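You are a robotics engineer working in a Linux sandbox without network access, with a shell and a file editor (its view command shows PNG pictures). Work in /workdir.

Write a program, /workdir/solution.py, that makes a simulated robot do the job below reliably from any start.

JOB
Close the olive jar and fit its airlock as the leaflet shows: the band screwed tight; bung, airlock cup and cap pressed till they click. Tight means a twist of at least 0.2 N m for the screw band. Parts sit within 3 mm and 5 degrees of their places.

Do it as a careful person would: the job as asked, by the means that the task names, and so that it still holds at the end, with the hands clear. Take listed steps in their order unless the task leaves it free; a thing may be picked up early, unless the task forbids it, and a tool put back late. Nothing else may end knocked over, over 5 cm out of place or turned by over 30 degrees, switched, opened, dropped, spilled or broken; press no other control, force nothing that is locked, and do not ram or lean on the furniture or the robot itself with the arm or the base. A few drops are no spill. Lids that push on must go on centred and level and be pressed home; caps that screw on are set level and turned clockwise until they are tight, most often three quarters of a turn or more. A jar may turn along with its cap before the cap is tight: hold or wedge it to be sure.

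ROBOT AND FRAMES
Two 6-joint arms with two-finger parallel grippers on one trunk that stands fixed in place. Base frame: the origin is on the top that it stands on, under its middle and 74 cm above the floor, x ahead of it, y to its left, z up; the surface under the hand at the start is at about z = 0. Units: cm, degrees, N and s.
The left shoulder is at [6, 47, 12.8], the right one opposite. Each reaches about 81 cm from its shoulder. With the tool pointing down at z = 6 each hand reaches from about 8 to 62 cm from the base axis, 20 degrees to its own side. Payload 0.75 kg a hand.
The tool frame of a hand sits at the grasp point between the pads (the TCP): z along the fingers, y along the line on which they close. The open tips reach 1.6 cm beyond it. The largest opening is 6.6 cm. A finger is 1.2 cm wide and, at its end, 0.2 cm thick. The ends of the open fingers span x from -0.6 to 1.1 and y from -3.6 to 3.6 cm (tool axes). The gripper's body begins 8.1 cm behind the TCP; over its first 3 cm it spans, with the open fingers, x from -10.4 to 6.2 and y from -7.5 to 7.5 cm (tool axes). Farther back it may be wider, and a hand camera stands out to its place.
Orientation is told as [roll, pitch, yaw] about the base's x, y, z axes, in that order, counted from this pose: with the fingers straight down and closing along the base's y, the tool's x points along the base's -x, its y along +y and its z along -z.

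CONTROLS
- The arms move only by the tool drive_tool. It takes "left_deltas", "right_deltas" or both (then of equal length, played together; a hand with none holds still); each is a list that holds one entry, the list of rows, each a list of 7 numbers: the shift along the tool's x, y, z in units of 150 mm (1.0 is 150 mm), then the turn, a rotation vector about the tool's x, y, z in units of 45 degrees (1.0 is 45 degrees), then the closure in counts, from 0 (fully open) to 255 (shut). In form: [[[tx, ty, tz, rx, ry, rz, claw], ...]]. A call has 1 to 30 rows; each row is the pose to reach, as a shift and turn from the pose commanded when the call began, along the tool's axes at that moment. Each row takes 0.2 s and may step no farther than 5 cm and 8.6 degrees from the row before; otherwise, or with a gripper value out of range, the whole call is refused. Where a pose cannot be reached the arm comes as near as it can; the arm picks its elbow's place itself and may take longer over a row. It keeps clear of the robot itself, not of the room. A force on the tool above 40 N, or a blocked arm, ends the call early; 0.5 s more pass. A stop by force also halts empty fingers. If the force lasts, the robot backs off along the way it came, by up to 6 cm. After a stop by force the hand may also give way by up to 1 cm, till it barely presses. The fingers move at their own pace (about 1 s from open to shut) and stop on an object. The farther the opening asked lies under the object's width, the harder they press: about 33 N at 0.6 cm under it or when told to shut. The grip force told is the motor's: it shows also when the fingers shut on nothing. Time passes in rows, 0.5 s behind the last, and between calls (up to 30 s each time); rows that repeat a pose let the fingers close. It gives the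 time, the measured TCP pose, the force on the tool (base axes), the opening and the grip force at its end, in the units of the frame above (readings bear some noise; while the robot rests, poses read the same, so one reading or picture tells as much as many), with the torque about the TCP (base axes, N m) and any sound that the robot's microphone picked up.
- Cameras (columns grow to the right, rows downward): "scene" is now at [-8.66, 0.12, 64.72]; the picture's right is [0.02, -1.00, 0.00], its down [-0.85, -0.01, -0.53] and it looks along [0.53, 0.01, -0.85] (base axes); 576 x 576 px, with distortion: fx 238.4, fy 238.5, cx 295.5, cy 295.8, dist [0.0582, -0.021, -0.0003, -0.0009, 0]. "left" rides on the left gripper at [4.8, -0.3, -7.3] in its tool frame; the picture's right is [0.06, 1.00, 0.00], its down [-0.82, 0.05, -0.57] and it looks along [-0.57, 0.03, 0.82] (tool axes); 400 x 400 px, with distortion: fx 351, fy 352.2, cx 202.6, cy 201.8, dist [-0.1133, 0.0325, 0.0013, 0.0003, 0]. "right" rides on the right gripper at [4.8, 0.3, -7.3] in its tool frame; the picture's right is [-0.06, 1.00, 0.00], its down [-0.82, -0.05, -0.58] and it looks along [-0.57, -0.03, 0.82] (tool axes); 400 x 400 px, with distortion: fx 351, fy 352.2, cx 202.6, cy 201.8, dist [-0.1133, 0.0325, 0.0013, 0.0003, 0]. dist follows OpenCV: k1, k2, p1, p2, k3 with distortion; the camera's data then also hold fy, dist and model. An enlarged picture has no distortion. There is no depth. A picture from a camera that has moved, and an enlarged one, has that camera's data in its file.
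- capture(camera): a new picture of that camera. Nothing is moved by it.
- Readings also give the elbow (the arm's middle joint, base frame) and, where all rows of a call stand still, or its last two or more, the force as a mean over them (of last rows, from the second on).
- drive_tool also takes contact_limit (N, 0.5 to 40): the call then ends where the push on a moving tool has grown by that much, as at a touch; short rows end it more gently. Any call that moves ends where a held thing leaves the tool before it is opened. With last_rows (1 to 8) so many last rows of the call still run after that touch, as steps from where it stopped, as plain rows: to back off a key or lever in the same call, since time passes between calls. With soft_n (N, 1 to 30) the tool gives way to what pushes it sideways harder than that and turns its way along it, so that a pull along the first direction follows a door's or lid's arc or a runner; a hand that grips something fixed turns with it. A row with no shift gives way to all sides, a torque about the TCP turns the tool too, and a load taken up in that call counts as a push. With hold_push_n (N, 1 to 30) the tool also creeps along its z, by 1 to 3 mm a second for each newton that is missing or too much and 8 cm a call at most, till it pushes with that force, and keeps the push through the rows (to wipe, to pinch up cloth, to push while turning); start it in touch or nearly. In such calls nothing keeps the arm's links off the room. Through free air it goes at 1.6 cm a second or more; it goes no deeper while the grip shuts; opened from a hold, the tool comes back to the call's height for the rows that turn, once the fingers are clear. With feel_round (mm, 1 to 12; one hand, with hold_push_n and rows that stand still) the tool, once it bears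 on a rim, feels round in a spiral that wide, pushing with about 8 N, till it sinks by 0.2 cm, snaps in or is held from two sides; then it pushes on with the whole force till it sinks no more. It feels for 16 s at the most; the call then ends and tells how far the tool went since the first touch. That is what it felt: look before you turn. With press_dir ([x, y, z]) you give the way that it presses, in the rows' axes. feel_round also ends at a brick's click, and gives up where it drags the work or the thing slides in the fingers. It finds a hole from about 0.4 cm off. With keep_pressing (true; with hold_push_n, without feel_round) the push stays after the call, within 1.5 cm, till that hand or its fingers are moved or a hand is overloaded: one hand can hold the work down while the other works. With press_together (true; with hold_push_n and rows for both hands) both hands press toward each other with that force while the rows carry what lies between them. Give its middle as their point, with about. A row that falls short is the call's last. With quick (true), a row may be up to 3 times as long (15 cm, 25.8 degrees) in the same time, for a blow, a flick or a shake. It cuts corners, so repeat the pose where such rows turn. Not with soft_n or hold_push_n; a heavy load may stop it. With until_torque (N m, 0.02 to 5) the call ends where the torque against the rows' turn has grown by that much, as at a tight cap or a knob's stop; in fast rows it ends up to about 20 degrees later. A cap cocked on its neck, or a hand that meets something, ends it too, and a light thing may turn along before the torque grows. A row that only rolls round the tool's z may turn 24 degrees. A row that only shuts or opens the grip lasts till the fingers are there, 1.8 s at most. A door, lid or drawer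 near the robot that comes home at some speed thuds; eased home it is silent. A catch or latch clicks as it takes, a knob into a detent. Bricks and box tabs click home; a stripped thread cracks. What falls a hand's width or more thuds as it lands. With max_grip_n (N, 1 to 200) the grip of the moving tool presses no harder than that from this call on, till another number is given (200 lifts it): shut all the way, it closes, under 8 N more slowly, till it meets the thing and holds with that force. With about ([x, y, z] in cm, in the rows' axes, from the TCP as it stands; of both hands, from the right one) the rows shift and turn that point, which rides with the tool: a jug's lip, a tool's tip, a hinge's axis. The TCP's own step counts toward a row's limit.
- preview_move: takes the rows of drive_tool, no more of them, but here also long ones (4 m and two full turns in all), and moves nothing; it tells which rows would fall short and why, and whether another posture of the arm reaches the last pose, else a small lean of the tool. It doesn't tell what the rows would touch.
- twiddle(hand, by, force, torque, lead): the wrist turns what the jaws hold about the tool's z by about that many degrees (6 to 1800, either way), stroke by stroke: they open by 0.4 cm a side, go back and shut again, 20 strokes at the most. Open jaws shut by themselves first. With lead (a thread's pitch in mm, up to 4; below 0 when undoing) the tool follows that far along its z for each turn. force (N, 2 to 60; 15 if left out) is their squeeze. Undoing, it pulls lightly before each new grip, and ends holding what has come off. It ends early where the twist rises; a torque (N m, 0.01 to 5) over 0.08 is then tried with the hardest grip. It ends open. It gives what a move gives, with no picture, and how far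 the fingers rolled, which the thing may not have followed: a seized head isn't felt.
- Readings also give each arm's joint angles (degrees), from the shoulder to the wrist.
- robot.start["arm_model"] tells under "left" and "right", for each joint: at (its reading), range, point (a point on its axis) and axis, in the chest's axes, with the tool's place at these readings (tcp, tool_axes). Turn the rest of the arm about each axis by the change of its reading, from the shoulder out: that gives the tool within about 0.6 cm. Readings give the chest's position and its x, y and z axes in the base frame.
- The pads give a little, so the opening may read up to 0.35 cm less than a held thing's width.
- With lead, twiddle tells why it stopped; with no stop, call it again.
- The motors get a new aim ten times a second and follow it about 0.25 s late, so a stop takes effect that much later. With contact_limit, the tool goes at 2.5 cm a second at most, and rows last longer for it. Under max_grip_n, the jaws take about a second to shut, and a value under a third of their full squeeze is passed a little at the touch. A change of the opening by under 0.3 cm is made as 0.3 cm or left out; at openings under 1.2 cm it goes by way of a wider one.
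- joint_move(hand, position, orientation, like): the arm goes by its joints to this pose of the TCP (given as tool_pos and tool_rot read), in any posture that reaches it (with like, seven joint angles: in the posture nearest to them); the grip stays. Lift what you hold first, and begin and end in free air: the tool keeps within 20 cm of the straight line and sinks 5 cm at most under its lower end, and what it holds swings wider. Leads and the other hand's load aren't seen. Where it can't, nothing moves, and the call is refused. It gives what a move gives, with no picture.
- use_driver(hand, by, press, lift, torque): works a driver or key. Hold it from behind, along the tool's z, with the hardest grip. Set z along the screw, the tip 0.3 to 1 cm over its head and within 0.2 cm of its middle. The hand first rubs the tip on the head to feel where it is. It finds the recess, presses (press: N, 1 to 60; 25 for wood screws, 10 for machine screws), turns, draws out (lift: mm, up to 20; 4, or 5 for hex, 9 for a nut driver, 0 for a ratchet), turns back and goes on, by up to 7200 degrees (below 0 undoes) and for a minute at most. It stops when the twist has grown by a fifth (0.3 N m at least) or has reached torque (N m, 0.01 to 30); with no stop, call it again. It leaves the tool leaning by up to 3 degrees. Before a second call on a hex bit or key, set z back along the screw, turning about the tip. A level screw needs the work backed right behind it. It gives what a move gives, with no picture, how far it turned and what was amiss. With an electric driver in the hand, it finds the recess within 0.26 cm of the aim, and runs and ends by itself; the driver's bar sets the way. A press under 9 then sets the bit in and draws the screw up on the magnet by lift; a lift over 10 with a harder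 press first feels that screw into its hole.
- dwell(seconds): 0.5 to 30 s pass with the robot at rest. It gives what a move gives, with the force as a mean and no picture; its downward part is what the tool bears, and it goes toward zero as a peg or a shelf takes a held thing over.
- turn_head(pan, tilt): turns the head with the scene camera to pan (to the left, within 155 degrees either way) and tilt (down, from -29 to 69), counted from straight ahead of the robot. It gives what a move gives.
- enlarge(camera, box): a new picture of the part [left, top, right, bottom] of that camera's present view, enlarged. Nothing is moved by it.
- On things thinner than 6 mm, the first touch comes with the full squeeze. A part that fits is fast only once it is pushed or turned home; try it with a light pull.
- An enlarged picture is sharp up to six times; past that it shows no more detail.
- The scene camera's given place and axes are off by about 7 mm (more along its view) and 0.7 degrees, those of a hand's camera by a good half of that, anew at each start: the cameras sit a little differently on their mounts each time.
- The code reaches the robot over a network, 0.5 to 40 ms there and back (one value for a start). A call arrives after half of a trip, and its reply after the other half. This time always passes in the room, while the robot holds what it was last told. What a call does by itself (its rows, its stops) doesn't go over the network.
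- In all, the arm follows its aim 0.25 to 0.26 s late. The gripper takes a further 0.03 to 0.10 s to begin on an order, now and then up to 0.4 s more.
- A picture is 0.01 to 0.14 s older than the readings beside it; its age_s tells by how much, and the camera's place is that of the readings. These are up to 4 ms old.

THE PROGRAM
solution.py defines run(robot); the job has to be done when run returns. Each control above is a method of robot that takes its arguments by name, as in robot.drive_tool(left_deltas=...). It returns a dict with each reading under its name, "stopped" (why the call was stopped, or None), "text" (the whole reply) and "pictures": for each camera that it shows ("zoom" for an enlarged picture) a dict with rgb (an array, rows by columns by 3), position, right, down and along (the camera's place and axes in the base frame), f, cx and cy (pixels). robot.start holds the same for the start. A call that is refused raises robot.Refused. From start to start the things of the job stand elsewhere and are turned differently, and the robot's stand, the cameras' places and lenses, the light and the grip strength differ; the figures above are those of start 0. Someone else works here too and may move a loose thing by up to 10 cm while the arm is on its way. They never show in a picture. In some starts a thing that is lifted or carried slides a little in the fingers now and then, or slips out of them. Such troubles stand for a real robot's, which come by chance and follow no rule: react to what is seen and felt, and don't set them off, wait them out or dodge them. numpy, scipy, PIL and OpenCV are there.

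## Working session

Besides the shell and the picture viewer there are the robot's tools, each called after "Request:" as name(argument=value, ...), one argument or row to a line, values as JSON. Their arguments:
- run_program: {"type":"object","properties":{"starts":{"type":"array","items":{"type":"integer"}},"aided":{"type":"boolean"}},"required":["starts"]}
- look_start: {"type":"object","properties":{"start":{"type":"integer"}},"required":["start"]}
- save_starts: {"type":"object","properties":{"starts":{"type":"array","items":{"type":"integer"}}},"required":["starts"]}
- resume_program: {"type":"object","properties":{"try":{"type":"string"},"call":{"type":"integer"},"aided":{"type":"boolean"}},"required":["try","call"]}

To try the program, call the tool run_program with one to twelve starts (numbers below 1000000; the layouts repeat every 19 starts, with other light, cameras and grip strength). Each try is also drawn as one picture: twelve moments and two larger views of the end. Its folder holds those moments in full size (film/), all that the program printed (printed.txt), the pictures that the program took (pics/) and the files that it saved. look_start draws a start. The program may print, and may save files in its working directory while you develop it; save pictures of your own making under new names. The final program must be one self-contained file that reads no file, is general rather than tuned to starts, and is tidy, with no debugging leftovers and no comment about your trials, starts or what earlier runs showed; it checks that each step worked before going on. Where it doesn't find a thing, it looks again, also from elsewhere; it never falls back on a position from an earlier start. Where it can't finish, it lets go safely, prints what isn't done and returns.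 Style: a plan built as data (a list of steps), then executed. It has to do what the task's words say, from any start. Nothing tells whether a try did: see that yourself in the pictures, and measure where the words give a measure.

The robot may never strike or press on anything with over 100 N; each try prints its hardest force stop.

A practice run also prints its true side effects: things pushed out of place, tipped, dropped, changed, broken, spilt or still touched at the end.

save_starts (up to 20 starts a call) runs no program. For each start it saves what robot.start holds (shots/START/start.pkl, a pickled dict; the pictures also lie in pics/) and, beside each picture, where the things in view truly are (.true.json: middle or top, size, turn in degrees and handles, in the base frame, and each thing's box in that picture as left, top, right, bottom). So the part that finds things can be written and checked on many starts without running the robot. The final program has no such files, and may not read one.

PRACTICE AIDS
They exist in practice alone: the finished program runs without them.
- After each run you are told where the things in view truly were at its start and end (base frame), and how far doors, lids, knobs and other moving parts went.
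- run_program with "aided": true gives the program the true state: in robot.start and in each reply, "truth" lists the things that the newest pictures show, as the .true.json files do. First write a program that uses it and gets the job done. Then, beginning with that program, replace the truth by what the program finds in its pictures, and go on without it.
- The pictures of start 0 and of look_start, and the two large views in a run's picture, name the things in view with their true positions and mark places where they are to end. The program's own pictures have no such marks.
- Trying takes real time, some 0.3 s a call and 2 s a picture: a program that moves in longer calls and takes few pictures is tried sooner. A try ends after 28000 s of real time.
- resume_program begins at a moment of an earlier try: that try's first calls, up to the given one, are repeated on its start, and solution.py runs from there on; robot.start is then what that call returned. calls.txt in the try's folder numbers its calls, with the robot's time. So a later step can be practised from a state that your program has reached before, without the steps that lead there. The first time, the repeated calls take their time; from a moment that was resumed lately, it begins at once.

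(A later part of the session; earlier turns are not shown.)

```bash
cd /workdir; for s in 93 99; do echo == $s; grep -E "TROUBLE|STOP|thud|SURVEY|relay|\] put|\] take" runs/072_start$s/log.txt | cut -c1-260; done
```

```text
== 93
[6 6] SURVEY jar[21.05  9.42]s0:0.89 float[ 27.36 -16.25]s0:0.99 lid[44.11 15.7 ]s0:0.98 bung[42.5   4.17]s0:0.97 seal[20.84 33.7 ]s0:0.96 cap[34.27  2.19]s0:0.95 weight[1.01 9.85]s0:0.89 cup[ 14.68 -13.78]s90:0.87 fix 156
[8 6] put weight
[8 6] take left weight
[46 88] put seal
[46 88] take left seal
[51 103] TROUBLE the seal is not where it was expected
[59 111] SURVEY jar[20.88  9.62]s0:0.88 float[ 27.36 -16.24]s0:0.99 lid[44.11 15.71]s0:0.98 bung[42.5   4.16]s0:0.97 seal[15.31 30.04]s0:0.96 cap[34.27  2.19]s0:0.95 cup[ 14.68 -13.79]s90:0.86 fix 156
[59 111] put seal
[59 111] take left seal
[95 188] put lid
[95 188] take left lid
[106 209] STOP stopped in row 9 (left hand): the held thing left the tool; the commanded pose is now the measured one
[106 209] TEXT heard: thud
[106 209] TROUBLE the left hand has lost what it held
[114 215] SURVEY jar[21.01  9.64]s0:0.86 float[ 27.36 -16.24]s0:0.98 bung[42.51  4.17]s0:0.97 cap[34.27  2.19]s0:0.95 cup[ 14.68 -13.79]s90:0.86 fix 156
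[114 215] put lid
[128 270] relay
[128 270] take right lid
[131 292] TROUBLE the right arm does not reach its goal
[139 300] SURVEY jar[21.01  9.64]s0:0.86 float[ 27.36 -16.24]s0:0.99 bung[42.5   4.16]s0:0.97 cap[34.27  2.19]s0:0.95 cup[ 14.68 -13.79]s90:0.86 fix 156
[139 300] put lid
[153 347] take left lid
[156 356] relay
[156 356] take left lid
[159 367] take left lid
[162 379] TROUBLE the lid is not where it was expected
[170 390] SURVEY jar[21.01  9.64]s0:0.85 float[ 27.36 -16.24]s0:0.99 bung[42.5   4.16]s0:0.97 cap[34.27  2.19]s0:0.95 cup[ 14.68 -13.79]s90:0.87 fix 156
[170 390] put lid
[206 510] TROUBLE the lid is nowhere to be seen
[214 516] SURVEY jar[21.    9.64]s0:0.87 float[ 27.36 -16.24]s0:0.98 bung[42.5   4.16]s0:0.97 cap[34.27  2.19]s0:0.95 cup[ 14.68 -13.79]s90:0.88 fix 156
[214 516] put lid
[228 570] take left lid
[231 578] TROUBLE the lid is not where it was expected
[239 591] SURVEY jar[21.01  9.64]s0:0.85 float[ 27.36 -16.24]s0:0.99 bung[42.5   4.15]s0:0.96 cap[34.27  2.19]s0:0.95 cup[ 14.69 -13.79]s90:0.87 fix 156
[239 591] put lid
[253 640] take left lid
[256 649] TROUBLE the lid is not where it was expected
[264 661] SURVEY jar[21.    9.65]s0:0.85 float[ 27.36 -16.24]s0:0.99 bung[42.5   4.16]s0:0.97 cap[34.27  2.19]s0:0.95 cup[ 14.68 -13.79]s90:0.86 fix 156
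[264 661] put lid
[278 708] take left lid
[281 716] relay
[281 716] take left lid
[284 728] TROUBLE the lid is not where it was expected
[292 740] SURVEY jar[21.01  9.64]s0:0.86 float[ 27.35 -16.23]s0:0.99 bung[42.5   4.16]s0:0.97 cap[34.27  2.18]s0:0.95 cup[ 14.69 -13.79]s90:0.87 fix 156
[292 740] put lid
[327 860] TROUBLE the lid is nowhere to be seen
[335 866] SURVEY jar[21.01  9.64]s0:0.84 float[ 27.36 -16.24]s0:0.98 bung[42.5   4.15]s0:0.96 cap[34.27  2.19]s0:0.96 cup[ 14.68 -13.78]s90:0.88 fix 156
[335 866] put lid
[349 914] take left lid
[352 923] TROUBLE the lid is not where it was expected
[360 935] SURVEY jar[21.01  9.64]s0:0.85 float[ 27.36 -16.24]s0:0.99 bung[42.5   4.16]s0:0.96 cap[34.27  2.18]s0:0.95 cup[ 14.68 -13.79]s90:0.86 fix 156
[360 935] put lid
[374 982] take left lid
[424 1088] TROUBLE the lid does not lie in its place
[432 1095] SURVEY jar[21.07  9.69]s0:0.86 float[ 27.36 -16.24]s0:0.98 bung[42.5   4.16]s0:0.97 cap[34.27  2.19]s0:0.95 cup[ 14.68 -13.79]s90:0.87 fix 156
[432 1095] put lid
[437 1116] take left lid
[469 1161] put band
[478 1174] take left band
[591 1401] STOP stopped in row 15 (left hand): the torque grew by the amount asked; the commanded pose is now the measured one
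[612 1434] STOP stopped in row 3 (left hand): the torque grew by the amount asked; the commanded pose is now the measured one
[615 1438] put bung
[615 1438] take left bung
[657 1530] STOP stopped in row 2 (left hand): it sank and bears again, or is held from two sides; the commanded pose is now the measured one
[670 1550] put cup
[670 1550] take right cup
[686 1584] TROUBLE the place of the cup is not to be seen
[692 1598] STOP stopped in row 8 (right hand): the force on the tool changed by as much as was asked; the commanded pose now lies on the row's line, as far along as the tool got
[699 1604] SURVEY jar[21.02  9.76]s0:0.78 float[ 27.36 -16.24]s0:0.98 cap[34.27  2.2 ]s0:0.95 cup[  9.56 -20.32]s90:0.90 fix 156
[699 1604] put cup
[699 1604] take right cup
[722 1665] TROUBLE the place of the cup is not to be seen
[728 1683] STOP stopped in row 9 (right hand): the force on the tool changed by as much as was asked; the commanded pose now lies on the row's line, as far along as the tool got
[735 1689] SURVEY jar[21.04  9.77]s0:0.79 float[ 27.35 -16.24]s0:0.98 cap[34.27  2.19]s0:0.95 cup[  9.46 -20.79]s90:0.89 fix 156
[735 1689] put cup
[735 1689] take right cup
[810 1845] put float
[810 1845] relay
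[810 1845] take right float
[824 1880] STOP stopped in row 8 (right hand): the force on the tool changed by as much as was asked; the commanded pose now lies on the row's line, as far along as the tool got
[826 1883] take left float
[860 1944] put cap
[860 1944] take left cap
== 99
[6 6] SURVEY jar[25.61 11.53]s0:0.82 bung[15.91 -9.5 ]s0:0.99 float[ 13.37 -19.81]s0:0.98 seal[ 9.53 26.77]s0:0.97 band[29.29 38.54]s0:0.96 cap[ 23.51 -32.36]s0:0.95 weight[24.91 29.3 ]s0:0.94 cup[ 36.06 -18.32]s90:0.93 lid[39.37  9.79]s0:0.72 fix 156
[8 6] put weight
[8 6] take left weight
[30 61] put seal
[30 61] take left seal
[105 177] put lid
[105 177] relay
[105 177] take right lid
[119 218] STOP stopped in row 7 (right hand): the force on the tool changed by as much as was asked; the commanded pose now lies on the row's line, as far along as the tool got
[121 221] relay
[121 221] TROUBLE no hand can bring the lid to a better place
[129 251] SURVEY jar[25.66 11.52]s0:0.91 bung[15.91 -9.5 ]s0:0.99 float[ 13.37 -19.81]s0:0.98 lid[ 40.94 -35.2 ]s0:0.98 band[29.29 38.54]s0:0.96 cap[ 23.51 -32.36]s0:0.95 cup[ 36.06 -18.32]s90:0.92 fix 156
[129 251] put lid
[129 251] relay
[129 251] take right lid
[141 306] STOP stopped in row 7 (right hand): the force on the tool changed by as much as was asked; the commanded pose now lies on the row's line, as far along as the tool got
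[143 308] take left lid
[171 362] TROUBLE the lid does not go into its place
[177 373] STOP stopped in row 7 (left hand): the force on the tool changed by as much as was asked; the commanded pose now lies on the row's line, as far along as the tool got
[184 379] SURVEY jar[25.65 11.53]s0:0.90 bung[15.91 -9.5 ]s0:0.99 float[ 13.37 -19.81]s0:0.98 band[29.29 38.54]s0:0.96 cap[ 23.51 -32.36]s0:0.95 lid[10.38 26.97]s0:0.95 cup[ 36.07 -18.31]s90:0.92 fix 156
[184 379] put lid
[184 379] take left lid
[215 447] put band
[215 447] take left band
[330 658] STOP stopped in row 14 (left hand): the torque grew by the amount asked; the commanded pose is now the measured one
[345 678] STOP stopped in row 3 (left hand): the torque grew by the amount asked; the commanded pose is now the measured one
[348 682] put bung
[348 682] take left bung
[396 765] put cup
[396 765] take right cup
[545 1052] put float
[545 1052] relay
[545 1052] take right float
[561 1081] take left float
[588 1126] put cap
[588 1126] relay
[588 1126] take right cap
[607 1159] STOP stopped in row 6 (right hand): the force on the tool changed by as much as was asked; the commanded pose now lies on the row's line, as far along as the tool got
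[609 1162] take left cap
```

```bash
cd /workdir; sed -n 244,262p runs/072_start127/calls.txt | cut -c1-330; ls runs/072_start127 runs/072_start127/pics | head -60; grep -n "thud\|TRUE" runs/072_start93/log.txt | sed -n 1,30p | cut -c1-200
```

```text
244 479.7 s drive_tool
245 481.6 s drive_tool
246 484.4 s drive_tool
247 485.5 s drive_tool
248 487.0 s drive_tool
249 492.0 s drive_tool
250 497.2 s drive_tool
251 497.2 s enlarge
252 500.0 s drive_tool
253 500.0 s enlarge
254 501.6 s drive_tool
255 502.6 s drive_tool
256 503.9 s drive_tool
257 505.2 s drive_tool
258 506.3 s drive_tool
259 511.1 s drive_tool
260 511.1 s capture
261 511.2 s enlarge
262 511.2 s enlarge
runs/072_start127:
calls.txt
film
film.png
log.txt
pics
printed.txt
saved.pkl
solution.py

runs/072_start127/pics:
000_left.json
000_left.png
000_right.json
000_right.png
000_scene.json
000_scene.png
004_scene.json
004_scene.png
005_zoom.json
005_zoom.png
006_zoom.json
006_zoom.png
007_zoom.json
007_zoom.png
008_left.json
008_left.png
010_right.json
010_right.png
017_scene.json
017_scene.png
018_zoom.json
018_zoom.png
019_zoom.json
019_zoom.png
020_zoom.json
020_zoom.png
023_zoom.json
023_zoom.png
025_zoom.json
025_zoom.png
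030_zoom.json
030_zoom.png
033_zoom.json
033_zoom.png
035_zoom.json
035_zoom.png
039_zoom.json
039_zoom.png
041_zoom.json
041_zoom.png
046_zoom.json
046_zoom.png
049_zoom.json
049_zoom.png
055_zoom.json
055_zoom.png
058_zoom.json
058_zoom.png
060_zoom.json
2:[3 6]    TRUE JAR [20.8, 10.0, 8.3, -83.0, 0]
14:[22 51]    TRUE weight [-3.7  0.7 25.5] tilt 1
18:[25 56]    TRUE weight [-0.2 -0.1 19.5] tilt 0
21:[29 62]    TRUE weight [ 0.   0.  18.2] tilt 1
25:[31 66]    TRUE weight [ 0.  -0.1 14.5] tilt 0
30:[36 72]    TRUE weight [ 0.   0.1 19. ] tilt 0
33:[39 77]    TRUE weight [-0.1  0.1 18.3] tilt 1
37:[41 81]    TRUE weight [-0.1  0.1 14.5] tilt 0
50:[46 88]    TRUE weight [-0.1  0.2 14.4] tilt 0
68:[72 157]    TRUE seal [-5.7 -0.5 26.6] tilt 1
72:[75 162]    TRUE seal [-0.1 -0.2 18.5] tilt 1
75:[77 165]    TRUE seal [ 0.   0.  17.4] tilt 0
79:[79 168]    TRUE seal [ 0.  -0.1 16.7] tilt 2
94:[95 188]    TRUE seal [ 0.  -0.1 16.3] tilt 0
106:[106 209] TEXT heard: thud
295:[387 1005]    TRUE lid [-4.5  1.3 26.1] tilt 18
299:[390 1010]    TRUE lid [-0.1  0.8 19.4] tilt 4
302:[396 1020]    TRUE lid [-0.2  0.5 18.1] tilt 5
305:[402 1030]    TRUE lid [-0.2  0.3 18. ] tilt 5
309:[404 1032]    TRUE lid [-0.1  0.  17.6] tilt 10
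317:[407 1051]    TRUE lid [ 0.  -0.2 17.2] tilt 0
322:[411 1056]    TRUE lid [-0.3  0.3 19. ] tilt 6
325:[415 1062]    TRUE lid [ 0.   0.1 18.4] tilt 6
329:[417 1065]    TRUE weight [-0.1  0.2 14.4] tilt 0; lid [ 0.   0.  17.7] tilt 2
335:[420 1083]    TRUE weight [-0.1  0.1 14.4] tilt 0; seal [ 0.   0.  16.3] tilt 0; lid [ 0.  -0.1 17.2] tilt 0
341:[424 1088]    TRUE lid [ 0.   0.  17.2] tilt 0
360:[447 1130]    TRUE lid [ 0.   0.  21.3] tilt 1
363:[449 1132]    TRUE lid [-3.8  0.5 25.2] tilt 5
367:[453 1139]    TRUE lid [-0.1  0.6 19.3] tilt 3
370:[460 1150]    TRUE lid [-0.1  0.  18.3] tilt 3
```

```bash
cd /workdir; cat src/a_head.py src/b_parts.py src/d_chart.py
```

```text
"""Close the olive jar and fit its airlock, in the order of the leaflet.

Every part is a surface of revolution.  Its pose is found by fitting the edges of its model to a
picture.  The hand's camera sees the held part and its seat at once, so the errors of the arm's
readings drop out of the alignment.  Units: cm, degrees, N.
"""
from contextlib import suppress
from copy import copy
from dataclasses import dataclass, field, replace
from functools import partial
from itertools import chain, product

import cv2
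import numpy as np
from scipy.ndimage import map_coordinates
from scipy.spatial.transform import Rotation

UP = np.array([0.0, 0.0, 1.0])


# ---------------------------------------------------------------- geometry

def unit(v):
    v = np.asarray(v, float)
    return v / np.maximum(np.linalg.norm(v, axis=-1, keepdims=True), 1e-12)


def turn(vector):
    """Rotation matrix of a rotation vector in degrees."""
    return Rotation.from_rotvec(np.radians(vector)).as_matrix()


def turn_vector(matrix):
    return np.degrees(Rotation.from_matrix(matrix).as_rotvec())


def angle(a, b):
    return float(np.degrees(np.arctan2(np.linalg.norm(np.cross(a, b)), np.dot(a, b))))


def swing(a, b):
    """Smallest rotation vector that takes direction a to direction b."""
    return unit(np.cross(a, b)) * angle(a, b)


def heading(degrees):
    return np.array([np.cos(np.radians(degrees)), np.sin(np.radians(degrees)), 0.0])


def slanted(slant, azimuth):
    """The direction so many degrees from upright, towards an azimuth."""
    return np.cos(np.radians(slant)) * UP + np.sin(np.radians(slant)) * heading(azimuth)


def bearing(v):
    return float(np.degrees(np.arctan2(v[1], v[0])))


def flat(v):
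    return np.asarray(v, float) * (1, 1, 0)


def sideways(v):
    return float(np.hypot(v[0], v[1]))


def spread(points, reach):
    return np.vstack([points + step for step in np.vstack([np.eye(3), -np.eye(3)]) * reach])


def ramp(x, low, high):
    return np.clip((x - low) / (high - low), 0.0, 1.0)

# ---------------------------------------------------------------- the parts

@dataclass(frozen=True)
class Shape:
    """A part as it looks."""
    profile: tuple              # closed and counter-clockwise, as (radius, height)
    tint: tuple                 # logs against the table: red over green, blue over green, least brightness
    rests: tuple = (0,)         # slants of its axis with which it can rest on a level top, the usual one first
    ovals: tuple = (0.0,)       # shares of its width by which it may give in a grip

    @property
    def radius(self):
        return max(r for r, _ in self.profile)

    @property
    def height(self):
        return max(z for _, z in self.profile)

    def foot_height(self, slant):
        """How high its foot is when it touches a level top at that slant."""
        return max(r * np.sin(np.radians(slant)) - z * np.cos(np.radians(slant)) for r, z in self.profile)


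SHAPES = {
    "glass": Shape(((0, 0), (5.3, 0), (5.75, 0.5), (5.75, 11.3), (4.9, 12.9), (2.6, 14.2), (2.6, 16.5), (0, 16.5)),
                   (-0.13, 0.1, -1.6)),
    "jar": Shape(((2.27, 16.49), (2.6, 16.49), (2.6, 16.5), (2.27, 16.5)), (-0.13, 0.33, -0.35)),
    "weight": Shape(((0, 0), (1.95, 0), (2.1, 0.15), (2.1, 0.9), (0.7, 0.9), (0.7, 1.7), (0.9, 1.86), (0.9, 2.5),
                     (0.75, 2.65), (0, 2.65)),
                    (-0.42, 0.76, -1.6), (0, 127, 180)),
    "seal": Shape(((1.88, 0), (2.08, 0), (2.18, 0.1), (2.18, 0.6), (2.6, 0.6), (2.6, 0.8), (1.88, 0.8)),
                  (0.55, -0.55, -1.6), (0, 180)),
    "lid": Shape(((0.95, 0), (1.7, 0), (1.82, 0.12), (1.82, 0.6), (2.6, 0.6), (2.6, 0.78), (1.29, 0.78), (1.29, 2.2),
                  (1.05, 2.2), (0.95, 2.1)),
                 (-0.13, 0.28, -1.6), (0, 133, 180)),
    "band": Shape(((2.72, 0), (3.0, 0), (3.0, 1.68), (2.88, 1.8), (2.2, 1.8), (2.2, 1.61), (2.72, 1.61)),
                  (0.18, -0.8, -1.6), (0, 90, 180)),
    "bung": Shape(((0.48, 0), (0.8, 0), (0.92, 0.2), (0.92, 1.2), (1.4, 1.2), (1.4, 2.5), (1.3, 2.6), (0.615, 2.6),
                   (0.48, 2.465)),
                  (1.05, 0.0, -1.6), (0, 64, 90, 180), (0.0, 0.07, 0.14, 0.2, 0.26, 0.31)),
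    "cup": Shape(((0, 0), (0.32, 0), (0.44, 0.12), (0.44, 1.8), (1.72, 1.8), (1.8, 1.88), (1.8, 7.02), (1.67, 7.02),
                  (1.61, 6.96), (1.61, 2.0), (0, 2.0)),
                 (-0.21, 0.35, -1.6), (90, 180)),
    "float": Shape(((0.945, 0), (1.1, 0), (1.1, 3.27), (0.97, 3.4), (0, 3.4), (0, 3.2), (0.945, 3.2)),
                   (0.01, -0.98, -1.6), (0, 90, 180)),
    "cap": Shape(((1.85, 0), (2.09, 0), (2.09, 1.13), (2.02, 1.2), (0, 1.2), (0, 1.0), (1.85, 1.0)),
                 (-0.98, -0.45, -1.6), (0, 90, 180)),
}


# ---------------------------------------------------------------- finding things on the table

CELL = 0.25
TABLE = np.stack(np.meshgrid(np.arange(-14, 68, CELL), np.arange(-66, 66, CELL), 0.0, indexing="ij"), -1)[:, :, 0]
LEAFLET_WIDTH, LEAFLET_DEPTH, LEAFLET_HEIGHT = 42.0, 19.5, 27.0


def reshaped(mask, operation, radius):
    kernel = cv2.getStructuringElement(cv2.MORPH_ELLIPSE, (2 * int(radius / CELL) + 1,) * 2)
    return cv2.morphologyEx(mask.astype(np.uint8), operation, kernel) > 0


def patches(mask, least, most=np.inf):
    """The connected patches of a mask whose area lies in that range, the largest first."""
    labels = cv2.connectedComponents(mask.astype(np.uint8))[1]
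    areas = np.bincount(labels.ravel()) * CELL ** 2
    return [labels == k for k in np.argsort(-areas) if k and least < areas[k] < most]


class Chart:
    """The table top as one view shows it; bulk is what is neither wood nor small enough to be a part."""

    def __init__(self, view):
        self.view = view
        pixels = view.project(TABLE).astype(np.float32)
        self.seen = view.inside(pixels, 2) & ((TABLE - view.eye) @ view.axes[:, 2] > 5.0)
        self.logs = cv2.remap(view.logs(1.0), pixels, None, cv2.INTER_LINEAR)
        self.red, self.blue, self.light = np.moveaxis(view.tones(self.logs), -1, 0)
        wood = self.seen & (np.abs(self.red) < 0.16) & (np.abs(self.blue) < 0.18) & (self.light > -0.5)
        self.wood = np.any(patches(reshaped(wood, cv2.MORPH_OPEN, 0.5), 60.0) + [np.zeros_like(wood)], axis=0)
        self.bulk = reshaped(~self.wood, cv2.MORPH_OPEN, 4.0)

    def lifted(self, point, height):
        """Where the view's ray to a point has that height."""
        eye = self.view.eye
        return eye + (point - eye) * (height - eye[2]) / (point[2] - eye[2])

    def resting(self, name, slant, azimuth, point):
        """The part resting on the table with its middle in the direction of a point."""
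        body = Body(((name, 0.0),), SHAPES[name].foot_height(slant) * UP, slanted(slant, azimuth))
        return body.moved(self.lifted(point, body.middle[2]) - body.middle)

    def identify(self, name, patch):
        """The attitude and place in which the part explains a patch best; its support tells how well."""
        point, near = TABLE[patch].mean(0), reshaped(patch, cv2.MORPH_DILATE, 3.0) & self.seen
        view = self.view.around(spread(self.lifted(point, 1.5)[None], 7.5))

        def overlap(body):
            covered = body.cast(view.eye, unit(TABLE[near] - view.eye))[1] >= 0
            return (covered & patch[near]).sum() / (covered | patch[near]).sum()

        found, close = [], view.eye[2] < 25.0
        for slant in SHAPES[name].rests:
            lying = bool(slant % 180)
            guesses = [self.resting(name, slant, azimuth, point) for azimuth in range(0, 360, 30 if lying else 360)]
            for guess in sorted(guesses, key=overlap, reverse=True)[:12 if close else 4]:
                if overlap(guess) > 0.3 and not any(body.support > 0.85 and body.detail > 0.55 for body in found):
                    body = fit(view, guess, 1.2, 1.0, 10.0 if lying else 3.0 if close else 1.0)
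                    found.append(replace(self.resting(name, slant, bearing(body.axis), body.middle), detail=body.detail,
                                         support=(body.support + overlap(body)) / 2 - 0.06 * guess.upset))
        return max(found, key=lambda body: body.credit, default=None)

    def parts(self, names, room):
        """All that may be one of the named parts, leaving out the jar's neck and what is on it."""
        free = ~self.bulk
        for height in np.linspace(14.5, room.stack_top, 10):
            middle = self.lifted(room.things["jar"].at(height), 0.0)
            free &= np.linalg.norm(TABLE - middle, axis=2) > 2.6 * self.view.eye[2] / (self.view.eye[2] - height)
        found = []
        for name in names:
            like = (self.view.likeness(self.logs, SHAPES[name].tint) > 0.5) & free
            like = reshaped(like, cv2.MORPH_CLOSE, 0.5)
            found += [self.identify(name, patch) for patch in patches(like, 3.0, 60.0)[:3]]
        return [body for body in found if body and body.support > 0.68 and room.plausible(body)]

    def jars(self, known):
        """All that may be the jar: the outline of its glass round a patch of dark olives or a known place."""
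        green = self.seen & (np.abs(self.blue) < 0.25) & (np.abs(self.red + 0.13) < 0.17)
        places, found = list(known), []
        for dark in (-0.55, -0.35):
            olives = reshaped(reshaped(green & (self.light < dark), cv2.MORPH_CLOSE, 1.0), cv2.MORPH_OPEN, 3.0)
            places += [flat(self.lifted(TABLE[patch].mean(0), 9.0)) for patch in patches(olives, 50.0, 400.0)
                       if np.median(self.light[patch]) > -1.2 and np.median(self.red[patch]) < -0.04]
        for place in places:
            guess = Body((("glass", 0.0),), place)
            shown = self.view.inside(self.view.project(guess.hull())).mean()
            if shown > 0.7:
                glass = fit(self.view.around(spread(guess.hull(), 5.0)), guess, 3.5, 1.5, 0.1)
                foot = flat(self.lifted(glass.at(16.5), 16.5))
                found.append(Body((("jar", 0.0),), foot, support=shown * glass.support))
        return [jar for jar in found if jar.support > 0.55]

    def holder(self):
        """The wooden block, told by its dark hole, as a column."""
        for patch in patches(self.seen & (self.light < -0.6), 0.3, 3.0):
            ring = reshaped(patch, cv2.MORPH_DILATE, 1.75) & ~reshaped(patch, cv2.MORPH_DILATE, 0.75)
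            if self.wood[ring].mean() > 0.85 and np.median(self.red[ring]) > 0.03:
                return [(*self.lifted(TABLE[patch].mean(0), 2.2)[:2], 4.6, 2.2)]
        return []

    def leaflet(self):
        """The tent of white card behind the edge that faces the robot, as columns.

        Its corners show rounded off, and an end may be hidden unless bare wood lies beyond it."""
        paper = self.bulk & self.seen & (self.blue > 0.12) & ((self.light > -0.35) | (self.logs[..., 0] > 5.4))
        for patch in patches(reshaped(reshaped(paper, cv2.MORPH_CLOSE, 2.0), cv2.MORPH_OPEN, 3.0), 100.0)[:1]:
            hull = cv2.approxPolyDP(cv2.convexHull(np.float32(TABLE[patch][:, :2])), 1.0, True)[:, 0]
            corners = np.column_stack([hull, np.zeros(len(hull))])
            left, right = max(zip(corners, np.roll(corners, -1, 0)), key=lambda ends: ends[0][1] - ends[1][1])
            along, missing = unit(right - left), max(LEAFLET_WIDTH - sideways(right - left), 6.0)
            bare = self.wood[np.linalg.norm(TABLE - right - 7.0 * along, axis=2) < 2.5].sum() * CELL ** 2 > 17.5
            return [(*(foot + share * LEAFLET_DEPTH * np.cross(UP, along))[:2], 1.5,
                     LEAFLET_HEIGHT * min(1.15 - abs(2 * share - 1), 1.0))
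                    for foot in np.linspace(left - missing * along, right + (6.0 if bare else missing) * along, 22)
                    for share in np.linspace(0.02, 0.98, 7)]
        return []


def sorted_out(candidates):
    """The best candidate for each part, no two of them in one place."""
    things = {}
    for body in sorted(candidates, key=lambda body: -body.support):
        if all(np.linalg.norm(body.middle - other.middle) > 2.5 for other in things.values()):
            things.setdefault(body.name, body)
    return things
```

```bash
cd /workdir; awk 'NR>=106 && NR<=296' runs/072_start93/log.txt | cut -c1-170 | grep -v "SURVEY" | head -190
```

```text
[106 209] TEXT heard: thud
[106 209] TROUBLE the left hand has lost what it held
[106 209] start_afresh 3
[114 215] put lid
[114 215] in_place lid
[114 215] come_over lid
[116 239]   fit#63 seal+lid moved [-0.13 -0.02  0.14] turn [ 0.01 -0.    0.  ] at [20.8   9.93  0.17] sup 0.72 fill 0.14 
[118 241]   fit#64 seal+lid moved [ 0.04 -0.02 -0.1 ] turn [ 0. -0.  0.] at [20.84  9.91  0.07] sup 0.65 fill 0.14 
[119 241]   fit#65 lid moved [ 0.07 -0.03 -0.14] turn [-1.71 -0.03  0.  ] at [20.91  9.85 16.04] sup 0.75 fill 0.15 rel [-0.08  0.53 -0.01]
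[119 241]   fit#66 lid moved [ 0.07 -0.03 -0.15] turn [-1.84 -0.07  0.  ] at [20.91  9.84 16.03] sup 0.73 fill 0.16 rel [-0.09  0.58 -0.01]
[119 241]   fit#67 lid moved [-0.    0.02  0.14] turn [ 0.45  0.79 -0.  ] at [20.82  9.93 16.91] sup 0.35 fill 0.16 rel [ 0.25 -0.16 -0.  ]
[119 241]   fit#68 lid moved [0.08 1.18 0.24] turn [-4.66  0.95  0.35] at [20.9  11.38 17.05] sup 0.36 fill 0.32 rel [ 0.24 -5.97 -0.61]
[119 241]   fit#69 lid moved [-1.06  0.75 -0.3 ] turn [ 0.95 -0.56 -0.35] at [19.42 10.68 16.54] sup 0.34 fill 0.31 rel [ 6.91 -1.06 -0.94]
[119 241]   fit#70 lid moved [-0.58  1.08  0.44] turn [-1.38 -0.06  0.02] at [20.26 10.58 17.29] sup 0.35 fill 0.22 rel [ 0.56  5.6  -1.19]
[119 241]   fit#71 lid moved [-0.08  0.07  0.19] turn [3.02 5.65 1.1 ] at [21.03 10.04 17.  ] sup 0.46 fill 0.15 rel [-4.38 -1.08 -0.55]
[119 241]   fit#72 seal moved [ 0.08 -0.07  0.04] turn [-0.01  0.05  0.  ] at [20.9   9.83  0.11] sup 0.61 fill 0.93 rel [-0.01  0.01  0.  ]
[119 241] GAUGE lid free [ 0.07 -0.06 -0.14] slant 1.7 sup 0.00 w 0.6
[128 270] relay
[128 270] take right lid
[131 292]   fit#79 lid moved [0.25 0.57 1.93] turn [-10.66   3.7    0.  ] at [34.46 11.73  1.95] sup 0.78 fill 0.99 
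[131 292] TROUBLE the right arm does not reach its goal
[131 292] start_afresh 3
[139 300] put lid
[139 300] in_place lid
[139 300] come_over lid
[141 321]   fit#83 seal+lid moved [-0.04 -0.04 -0.12] turn [-0.01 -0.    0.  ] at [20.81  9.86 -0.05] sup 0.89 fill 0.12 
[143 323]   fit#84 seal+lid moved [0.06 0.05 0.1 ] turn [ 0. -0.  0.] at [20.87  9.91  0.05] sup 0.68 fill 0.14 
[144 323]   fit#85 lid moved [ 0.02 -0.01 -0.11] turn [-1.05 -1.37  0.  ] at [20.91  9.89 16.05] sup 0.76 fill 0.14 rel [-0.43  0.32 -0.01]
[144 323]   fit#86 lid moved [ 0.02 -0.01 -0.12] turn [-1.21 -1.38  0.  ] at [20.92  9.88 16.03] sup 0.76 fill 0.14 rel [-0.43  0.37 -0.01]
[144 323]   fit#87 lid moved [-0.87  0.65  0.15] turn [ 3.59  1.24 -0.  ] at [19.97 10.64 16.91] sup 0.35 fill 0.25 rel [ 1.26 -1.78 -0.04]
[144 323]   fit#88 lid moved [0.01 1.44 0.38] turn [-2.86  1.66  0.6 ] at [20.84 11.68 17.18] sup 0.42 fill 0.35 rel [ 0.55 -6.81 -0.77]
[144 323]   fit#89 lid moved [-0.98  1.05  0.23] turn [ 1.95 -4.   -0.71] at [19.58 11.   17.02] sup 0.35 fill 0.28 rel [ 5.96 -1.7  -0.67]
[144 323]   fit#90 lid moved [-0.49  0.78 -0.11] turn [ 0.45 -2.72  0.99] at [20.43 10.33 16.71] sup 0.37 fill 0.20 rel [-0.4   5.15 -0.98]
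[144 323]   fit#91 lid moved [-0.07  0.06  0.16] turn [4.   6.51 1.46] at [21.06 10.06 16.95] sup 0.42 fill 0.15 rel [-4.12 -1.4  -0.51]
[144 323]   fit#92 seal moved [-0.17  0.02 -0.07] turn [ 0.   -0.01  0.  ] at [20.7   9.94 -0.01] sup 0.08 fill 0.00 rel [ 0.21 -0.05  0.  ]
[144 323] GAUGE lid free [ 0.04 -0.03 -0.11] slant 1.7 sup 0.00 w 6.56
[153 347] take left lid
[155 356]   fit#99 lid moved [-0.44  0.2   1.46] turn [-1.77 -3.32  0.  ] at [33.85 11.53  1.47] sup 0.53 fill 0.95 
[155 356]   fit#100 lid moved [ 0.03 -0.07 -0.4 ] turn [-12.41  -1.5    0.77] at [33.85 11.76  3.23] sup 0.80 fill 0.96 
[156 356] relay
[156 356] take left lid
[158 367]   fit#102 lid moved [0.58 0.46 0.38] turn [-2.31  5.35 -0.  ] at [34.5  12.    2.57] sup 0.47 fill 0.96 
[158 367]   fit#103 lid moved [0.11 0.14 1.2 ] turn [-2.45  3.92 -0.39] at [34.54 12.01  1.58] sup 0.60 fill 0.95 
[159 367] take left lid
[161 379]   fit#105 lid moved [-0.11 -0.16 -0.16] turn [-4.04  0.79  0.  ] at [34.38 11.86 -0.16] sup 0.34 fill 0.50 
[161 379]   fit#106 lid moved [-0.64 -0.56  1.25] turn [-0.81  1.97 -0.15] at [33.78 11.47  3.28] sup 0.42 fill 0.99 
[162 379] TROUBLE the lid is not where it was expected
[162 379] start_afresh 3
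[170 390] put lid
[170 390] in_place lid
[170 390] come_over lid
[172 411]   fit#111 seal+lid moved [-0.07 -0.05 -0.11] turn [-0.01 -0.    0.  ] at [20.8   9.86 -0.06] sup 0.92 fill 0.13 
[175 415]   fit#112 seal+lid moved [ 0.16 -0.02 -0.06] turn [-0.  0.  0.] at [20.96  9.84 -0.12] sup 0.79 fill 0.16 
[176 415]   fit#113 lid moved [0.   0.02 0.02] turn [-1.22 -0.26  0.  ] at [20.96  9.84 16.  ] sup 0.78 fill 0.15 rel [-0.08  0.34 -0.  ]
[176 415]   fit#114 lid moved [0.   0.02 0.02] turn [-1.29 -0.2   0.  ] at [20.96  9.84 16.  ] sup 0.77 fill 0.15 rel [-0.06  0.36 -0.  ]
[176 415]   fit#115 lid moved [ 0.02 -0.08 -0.31] turn [ 6.53 -0.14  0.  ] at [20.98  9.89 16.28] sup 0.60 fill 0.16 rel [-0.07 -1.91 -0.11]
[176 415]   fit#116 lid moved [-0.04 -0.06 -0.12] turn [-3.92  1.35  0.49] at [20.88 10.09 16.5 ] sup 0.45 fill 0.19 rel [ 0.49 -4.85 -0.66]
[176 415]   fit#117 lid moved [-0.77  1.1  -0.19] turn [-0.83 -4.44  0.3 ] at [19.89 10.92 16.43] sup 0.43 fill 0.29 rel [ 5.5  -0.82 -0.61]
[176 415]   fit#118 lid moved [-0.68  1.1   0.68] turn [-0.61 -1.15  0.42] at [20.3  10.56 17.33] sup 0.45 fill 0.23 rel [ 0.29  5.42 -1.12]
[176 415]   fit#119 lid moved [-0.33  0.99  0.21] turn [4.89 1.21 1.78] at [20.97 10.93 16.85] sup 0.26 fill 0.27 rel [-5.46 -2.62 -0.97]
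[176 415]   fit#120 seal moved [0. 0. 0.] turn [0. 0. 0.] at [20.96  9.84 -0.12] sup 0.00 fill 0.00 rel [ 0.01 -0.    0.  ]
[176 415] GAUGE lid free [ 0.01 -0.    0.02] slant 1.2 sup 0.00 w 5.36
[206 510] TROUBLE the lid is nowhere to be seen
[206 510] start_afresh 3
[214 516] put lid
[214 516] in_place lid
[214 516] come_over lid
[216 538]   fit#137 seal+lid moved [-0.14  0.01  0.08] turn [-0.01 -0.    0.  ] at [20.82  9.85 -0.04] sup 0.88 fill 0.12 
[218 540]   fit#138 seal+lid moved [0.07 0.06 0.1 ] turn [ 0. -0.  0.] at [20.88  9.91  0.06] sup 0.67 fill 0.15 
[219 540]   fit#139 lid moved [-0.   -0.01 -0.09] turn [-0.99 -2.12  0.  ] at [20.92  9.88 16.07] sup 0.76 fill 0.14 rel [-0.63  0.31 -0.01]
[219 540]   fit#140 lid moved [-0.01 -0.   -0.1 ] turn [-1.47 -2.41  0.  ] at [20.92  9.88 16.06] sup 0.77 fill 0.15 rel [-0.71  0.44 -0.02]
[219 540]   fit#141 lid moved [-0.56  0.41  0.09] turn [-0.55 -8.24  0.  ] at [20.48 10.31 16.86] sup 0.40 fill 0.19 rel [-2.01 -0.24 -0.17]
[219 540]   fit#142 lid moved [-0.99 -0.12 -0.15] turn [-2.73 -2.04 -0.74] at [19.93 10.11 16.66] sup 0.40 fill 0.28 rel [ 0.32 -5.13 -0.76]
[219 540]   fit#143 lid moved [0.72 0.55 0.01] turn [-0.4   3.1   0.14] at [21.17 10.45 16.86] sup 0.47 fill 0.25 rel [ 6.3  -0.42 -1.35]
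[219 540]   fit#144 lid moved [-0.68  1.12  0.59] turn [-0.52 -2.3   0.84] at [20.25 10.64 17.42] sup 0.38 fill 0.23 rel [-0.1   5.35 -1.12]
[219 540]   fit#145 lid moved [-0.32  0.97  0.27] turn [-4.56  2.32 -1.66] at [20.89 10.78 17.08] sup 0.36 fill 0.23 rel [-5.16  0.56 -0.86]
[219 540]   fit#146 seal moved [-0.49 -0.01 -0.08] turn [ 0.01 -0.01  0.  ] at [20.4   9.9  -0.02] sup 0.21 fill 0.00 rel [ 0.52 -0.02  0.  ]
[219 540] GAUGE lid free [ 0.04 -0.03 -0.09] slant 2.3 sup 0.00 w 6.56
[228 570] take left lid
[230 578]   fit#153 lid moved [-0.44  0.15  1.47] turn [-0.86 -2.5   0.  ] at [33.84 11.53  1.47] sup 0.52 fill 0.94 
[230 578]   fit#154 lid moved [-0.01 -0.15 -0.43] turn [-9.83  0.42  0.42] at [33.83 11.61  3.22] sup 0.58 fill 0.96 
[231 578] TROUBLE the lid is not where it was expected
[231 578] start_afresh 3
[239 591] put lid
[239 591] in_place lid
[239 591] come_over lid
[241 612]   fit#159 seal+lid moved [-0.07 -0.04 -0.1 ] turn [-0.01  0.    0.  ] at [20.81  9.87 -0.04] sup 0.89 fill 0.12 
[243 614]   fit#160 seal+lid moved [0.06 0.06 0.07] turn [ 0. -0.  0.] at [20.87  9.93  0.03] sup 0.68 fill 0.16 
[244 614]   fit#161 lid moved [-0.03  0.02 -0.06] turn [-1.44 -2.29  0.  ] at [20.89  9.92 16.07] sup 0.72 fill 0.15 rel [-0.66  0.41 -0.02]
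[244 614]   fit#162 lid moved [-0.02  0.02 -0.08] turn [-1.64 -2.45  0.  ] at [20.89  9.92 16.05] sup 0.72 fill 0.15 rel [-0.71  0.47 -0.02]
[244 614]   fit#163 lid moved [-0.02  0.05  0.17] turn [-0.75  3.37  0.  ] at [20.78  9.96 16.9 ] sup 0.27 fill 0.16 rel [ 1.08  0.19 -0.03]
[244 614]   fit#164 lid moved [0.2  1.32 0.35] turn [-0.37  5.29  1.93] at [20.97 11.61 17.15] sup 0.40 fill 0.35 rel [ 1.59 -7.41 -1.07]
[244 614]   fit#165 lid moved [-0.89  1.    0.28] turn [ 2.69 -2.94 -0.98] at [19.66 10.98 17.06] sup 0.41 fill 0.30 rel [ 6.2  -1.91 -0.77]
[244 614]   fit#166 lid moved [-0.7   1.19  0.68] turn [-0.56 -1.64  0.6 ] at [20.21 10.74 17.48] sup 0.40 fill 0.24 rel [ 0.13  5.32 -1.12]
[244 614]   fit#167 lid moved [-0.07  0.04  0.22] turn [4.93 6.57 1.79] at [21.05 10.07 16.98] sup 0.39 fill 0.16 rel [-4.1  -1.69 -0.53]
[244 614]   fit#168 seal moved [-0.46 -0.01 -0.08] turn [ 0.01 -0.01  0.  ] at [20.41  9.93 -0.05] sup 0.18 fill 0.00 rel [ 0.48 -0.    0.  ]
[244 614] GAUGE lid free [ 0.02 -0.01 -0.06] slant 2.7 sup 0.00 w 5.36
[253 640] take left lid
[255 649]   fit#175 lid moved [-0.44  0.22  1.49] turn [-6.82 -3.02  0.  ] at [33.84 11.45  1.5 ] sup 0.38 fill 0.95 
[256 649] TROUBLE the lid is not where it was expected
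[256 649] start_afresh 3
[264 661] put lid
[264 661] in_place lid
[264 661] come_over lid
[266 681]   fit#180 seal+lid moved [-0.08 -0.06 -0.09] turn [-0.01  0.    0.  ] at [20.79  9.87 -0.07] sup 0.89 fill 0.13 
[268 684]   fit#181 seal+lid moved [ 0.14  0.01 -0.03] turn [-0.  0.  0.] at [20.93  9.88 -0.1 ] sup 0.79 fill 0.15 
[269 684]   fit#182 lid moved [-0.05  0.03  0.04] turn [-1.   -1.73  0.  ] at [20.92  9.89 16.04] sup 0.75 fill 0.16 rel [-0.47  0.27 -0.01]
[269 684]   fit#183 lid moved [-0.05  0.03  0.04] turn [-1.16 -1.85  0.  ] at [20.92  9.89 16.04] sup 0.75 fill 0.16 rel [-0.5   0.32 -0.01]
[269 684]   fit#184 lid moved [-0.04  0.84  0.57] turn [-2.99  2.58  0.  ] at [20.84 10.66 17.18] sup 0.43 fill 0.21 rel [ 0.87  0.12 -0.04]
[269 684]   fit#185 lid moved [-0.03 -0.03 -0.05] turn [-2.39  1.66  0.61] at [20.87 10.18 16.6 ] sup 0.40 fill 0.19 rel [ 0.58 -5.35 -0.79]
[269 684]   fit#186 lid moved [ 0.03  0.06 -0.03] turn [ 8.64 -4.39 -3.14] at [20.67 10.11 16.63] sup 0.37 fill 0.19 rel [ 4.7  -2.91 -0.82]
[269 684]   fit#187 lid moved [-0.61  0.96  0.42] turn [-0.58 -3.37  1.23] at [20.39 10.45 17.1 ] sup 0.29 fill 0.21 rel [-0.53  5.46 -1.13]
[269 684]   fit#188 lid moved [-0.41  1.1   0.24] turn [4.05 3.82 1.47] at [20.83 11.06 16.89] sup 0.46 fill 0.30 rel [-4.62 -2.46 -0.72]
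[269 684]   fit#189 seal moved [0. 0. 0.] turn [0. 0. 0.] at [20.93  9.88 -0.1 ] sup 0.00 fill 0.00 rel [-0.02  0.01  0.  ]
[269 684] GAUGE lid free [-0.02  0.01  0.04] slant 2.0 sup 0.00 w 5.36
[278 708] take left lid
[280 716]   fit#196 lid moved [-0.44  0.15  1.49] turn [-2.6  -2.36  0.  ] at [33.83 11.5   1.5 ] sup 0.51 fill 0.95 
[280 716]   fit#197 lid moved [ 0.04 -0.05 -0.39] turn [-11.63  -0.74   0.51] at [33.86 11.77  3.27] sup 0.78 fill 0.96 
[281 716] relay
[281 716] take left lid
[283 728]   fit#199 lid moved [0.56 0.5  0.39] turn [-2.5   5.22 -0.  ] at [34.49 12.04  2.58] sup 0.41 fill 0.96 
[283 728]   fit#200 lid moved [0.09 0.1  1.05] turn [-3.81  4.22 -0.53] at [34.5  11.98  1.44] sup 0.52 fill 0.96 
[284 728] TROUBLE the lid is not where it was expected
[284 728] start_afresh 3
[292 740] put lid
[292 740] in_place lid
[292 740] come_over lid
[294 760]   fit#205 seal+lid moved [-0.11 -0.01  0.05] turn [-0.01  0.    0.  ] at [20.83  9.86 -0.05] sup 0.88 fill 0.13 
[296 762]   fit#206 seal+lid moved [0.04 0.04 0.09] turn [ 0. -0.  0.] at [20.87  9.91  0.04] sup 0.70 fill 0.14 
[297 762]   fit#207 lid moved [-0.03  0.   -0.02] turn [ 0.33 -1.78  0.  ] at [20.87  9.92 16.12] sup 0.75 fill 0.14 rel [-0.51 -0.1  -0.01]
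[297 762]   fit#208 lid moved [-0.03  0.   -0.02] turn [ 0.32 -1.89  0.  ] at [20.88  9.92 16.12] sup 0.76 fill 0.14 rel [-0.54 -0.1  -0.01]
[297 762]   fit#209 lid moved [0.01 0.02 0.05] turn [ 0.05 -0.06  0.  ] at [20.87  9.93 16.78] sup 0.33 fill 0.16 rel [-0.02 -0.04 -0.  ]
[297 762]   fit#210 lid moved [ 0.27  0.98 -0.26] turn [-2.13  1.19  0.43] at [21.11 11.22 16.53] sup 0.48 fill 0.33 rel [ 0.12 -6.38 -0.8 ]
[297 762]   fit#211 lid moved [-1.12  1.01  0.01] turn [ 4.32  0.88 -1.57] at [19.35 11.   16.82] sup 0.38 fill 0.29 rel [ 7.47 -2.44 -1.15]
[297 762]   fit#212 lid moved [-0.7   1.12  0.49] turn [-1.61 -2.96  1.08] at [20.23 10.62 17.3 ] sup 0.40 fill 0.23 rel [-0.31  5.64 -1.24]
[297 762]   fit#213 lid moved [-0.05  0.03  0.07] turn [3.99 8.12 1.45] at [21.04 10.02 16.84] sup 0.34 fill 0.15 rel [-3.62 -1.35 -0.4 ]
[297 762]   fit#214 seal moved [-0.46  0.   -0.09] turn [ 0.02 -0.01  0.  ] at [20.41  9.92 -0.05] sup 0.18 fill 0.00 rel [0.47 0.01 0.  ]
[297 762] GAUGE lid free [ 0.01  0.01 -0.02] slant 1.8 sup 0.00 w 6.56
[327 860] TROUBLE the lid is nowhere to be seen
[327 860] start_afresh 3
[335 866] put lid
[335 866] in_place lid
[335 866] come_over lid
[337 887]   fit#231 seal+lid moved [-0.05 -0.03 -0.07] turn [-0.01 -0.    0.  ] at [20.81  9.87 -0.03] sup 0.89 fill 0.13 
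[339 889]   fit#232 seal+lid moved [ 0.1  -0.01 -0.06] turn [-0.  0.  0.] at [20.92  9.86 -0.09] sup 0.78 fill 0.17 
[340 889]   fit#233 lid moved [ 0.    0.02 -0.  ] turn [-1.   -0.05  0.  ] at [20.92  9.86 16.01] sup 0.77 fill 0.16 rel [-0.02  0.28 -0.  ]
[340 889]   fit#234 lid moved [-0.    0.02 -0.01] turn [-1.03 -0.14  0.  ] at [20.92  9.86 16.01] sup 0.76 fill 0.16 rel [-0.04  0.29 -0.  ]
[340 889]   fit#235 lid moved [-0.05  0.8   0.53] turn [-3.25  1.68  0.  ] at [20.83 10.6  17.14] sup 0.44 fill 0.21 rel [ 0.59  0.24 -0.04]
[340 889]   fit#236 lid moved [ 0.03 -0.14 -0.27] turn [-5.31  1.    0.37] at [20.93 10.01 16.38] sup 0.53 fill 0.20 rel [ 0.29 -4.32 -0.54]
[340 889]   fit#237 lid moved [-0.91  0.8   0.15] turn [ 0.03 -3.59 -0.01] at [19.7  10.67 16.81] sup 0.40 fill 0.33 rel [ 5.99 -0.81 -0.69]
[340 889]   fit#238 lid moved [-0.62  1.01  0.57] turn [ 0.16 -1.67  0.61] at [20.33 10.5  17.25] sup 0.41 fill 0.24 rel [ 0.05  5.25 -1.04]
[340 889]   fit#239 lid moved [-0.02  1.32  0.08] turn [ 1.23 -3.19  0.45] at [21.33 11.21 16.78] sup 0.32 fill 0.32 rel [-7.06 -1.73 -1.37]
[340 889]   fit#240 seal moved [-0.53 -0.08 -0.06] turn [ 0.01 -0.    0.  ] at [20.39  9.79 -0.15] sup 0.20 fill 0.01 rel [0.53 0.07 0.  ]
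[340 889] GAUGE lid free [ 0. -0. -0.] slant 1.0 sup 0.00 w 6.56
[349 914] take left lid
[351 923]   fit#247 lid moved [-0.45  0.15  1.49] turn [-1.99 -2.67  0.  ] at [33.82 11.52  1.5 ] sup 0.52 fill 0.95 
[351 923]   fit#248 lid moved [-0.   -0.13 -0.46] turn [-10.87  -0.16   0.51] at [33.82 11.68  3.21] sup 0.68 fill 0.97 
[352 923] TROUBLE the lid is not where it was expected
[352 923] start_afresh 3
[360 935] put lid
[360 935] in_place lid
[360 935] come_over lid
[362 954]   fit#253 seal+lid moved [-0.11 -0.01  0.05] turn [-0.01  0.    0.  ] at [20.8   9.86 -0.04] sup 0.90 fill 0.12 
[364 957]   fit#254 seal+lid moved [ 0.14  0.   -0.03] turn [-0.  0.  0.] at [20.94  9.86 -0.07] sup 0.81 fill 0.16 
[365 957]   fit#255 lid moved [-0.04  0.03  0.  ] turn [-1.24 -1.15  0.  ] at [20.92  9.87 16.03] sup 0.73 fill 0.15 rel [-0.31  0.34 -0.01]
[365 957]   fit#256 lid moved [-0.04  0.03 -0.  ] turn [-1.35 -1.2   0.  ] at [20.93  9.87 16.02] sup 0.74 fill 0.15 rel [-0.32  0.37 -0.01]
[365 957]   fit#257 lid moved [-0.07  0.87  0.42] turn [-6.13  0.89  0.  ] at [20.85 10.61 17.05] sup 0.40 fill 0.20 rel [ 0.35  1.07 -0.1 ]
[365 957]   fit#258 lid moved [-0.04 -0.02 -0.04] turn [-1.79  1.61  0.59] at [20.87 10.19 16.64] sup 0.35 fill 0.18 rel [ 0.57 -5.55 -0.84]
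[365 957]   fit#259 lid moved [-0.91  0.94  0.16] turn [ 0.66 -4.57 -0.24] at [19.74 10.81 16.83] sup 0.40 fill 0.30 rel [ 5.7  -1.16 -0.61]
[365 957]   fit#260 lid moved [-0.58  0.95  0.31] turn [-0.28 -4.09  1.49] at [20.44 10.44 17.01] sup 0.30 fill 0.21 rel [-0.8   5.33 -1.11]
[365 957]   fit#261 lid moved [-0.33  1.09  0.16] turn [2.78 4.17 1.01] at [20.91 11.01 16.83] sup 0.37 fill 0.28 rel [-4.57 -2.01 -0.66]
[365 957]   fit#262 seal moved [-0.46 -0.01 -0.06] turn [ 0.01 -0.01  0.  ] at [20.48  9.85 -0.13] sup 0.16 fill 0.00 rel [0.45 0.02 0.  ]
[365 957] GAUGE lid free [-0.01  0.01  0.  ] slant 1.7 sup 0.00 w 5.36
[374 982] take left lid
[376 991]   fit#269 lid moved [-0.41  0.24  1.57] turn [-2.69 -3.06  0.  ] at [33.87 11.6   1.57] sup 0.58 fill 0.95 
[376 991]   fit#270 lid moved [-0.01 -0.04 -0.23] turn [-2.9   0.73  0.12] at [33.88 11.72  3.53] sup 0.43 fill 0.95 
[379 994]   fit#272 lid moved [0.02 0.05 0.17] turn [-1.56 -0.06 -0.  ] at [33.68 11.81  1.79] sup 0.60 fill 0.94 
[381 996]   fit#273 lid moved [-0.   -0.01 -0.07] turn [-0.39 -0.24  0.  ] at [33.68 11.91  1.71] sup 0.57 fill 0.94 
[385 1000]   fit#274 lid moved [-0.02  0.04  0.16] turn [-9.66  5.61  0.44] at [33.17 12.1   4.96] sup 0.92 fill 0.95 
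[385 1000] approach left lid
[387 1005]    TRUE lid [-4.5  1.3 26.1] tilt 18
[387 1005]   fit#275 lid moved [-0.01  0.01 -0.03] turn [-0.19  0.12 -0.05] at [16.56 11.14 24.98] sup 0.95 fill 0.96 
```

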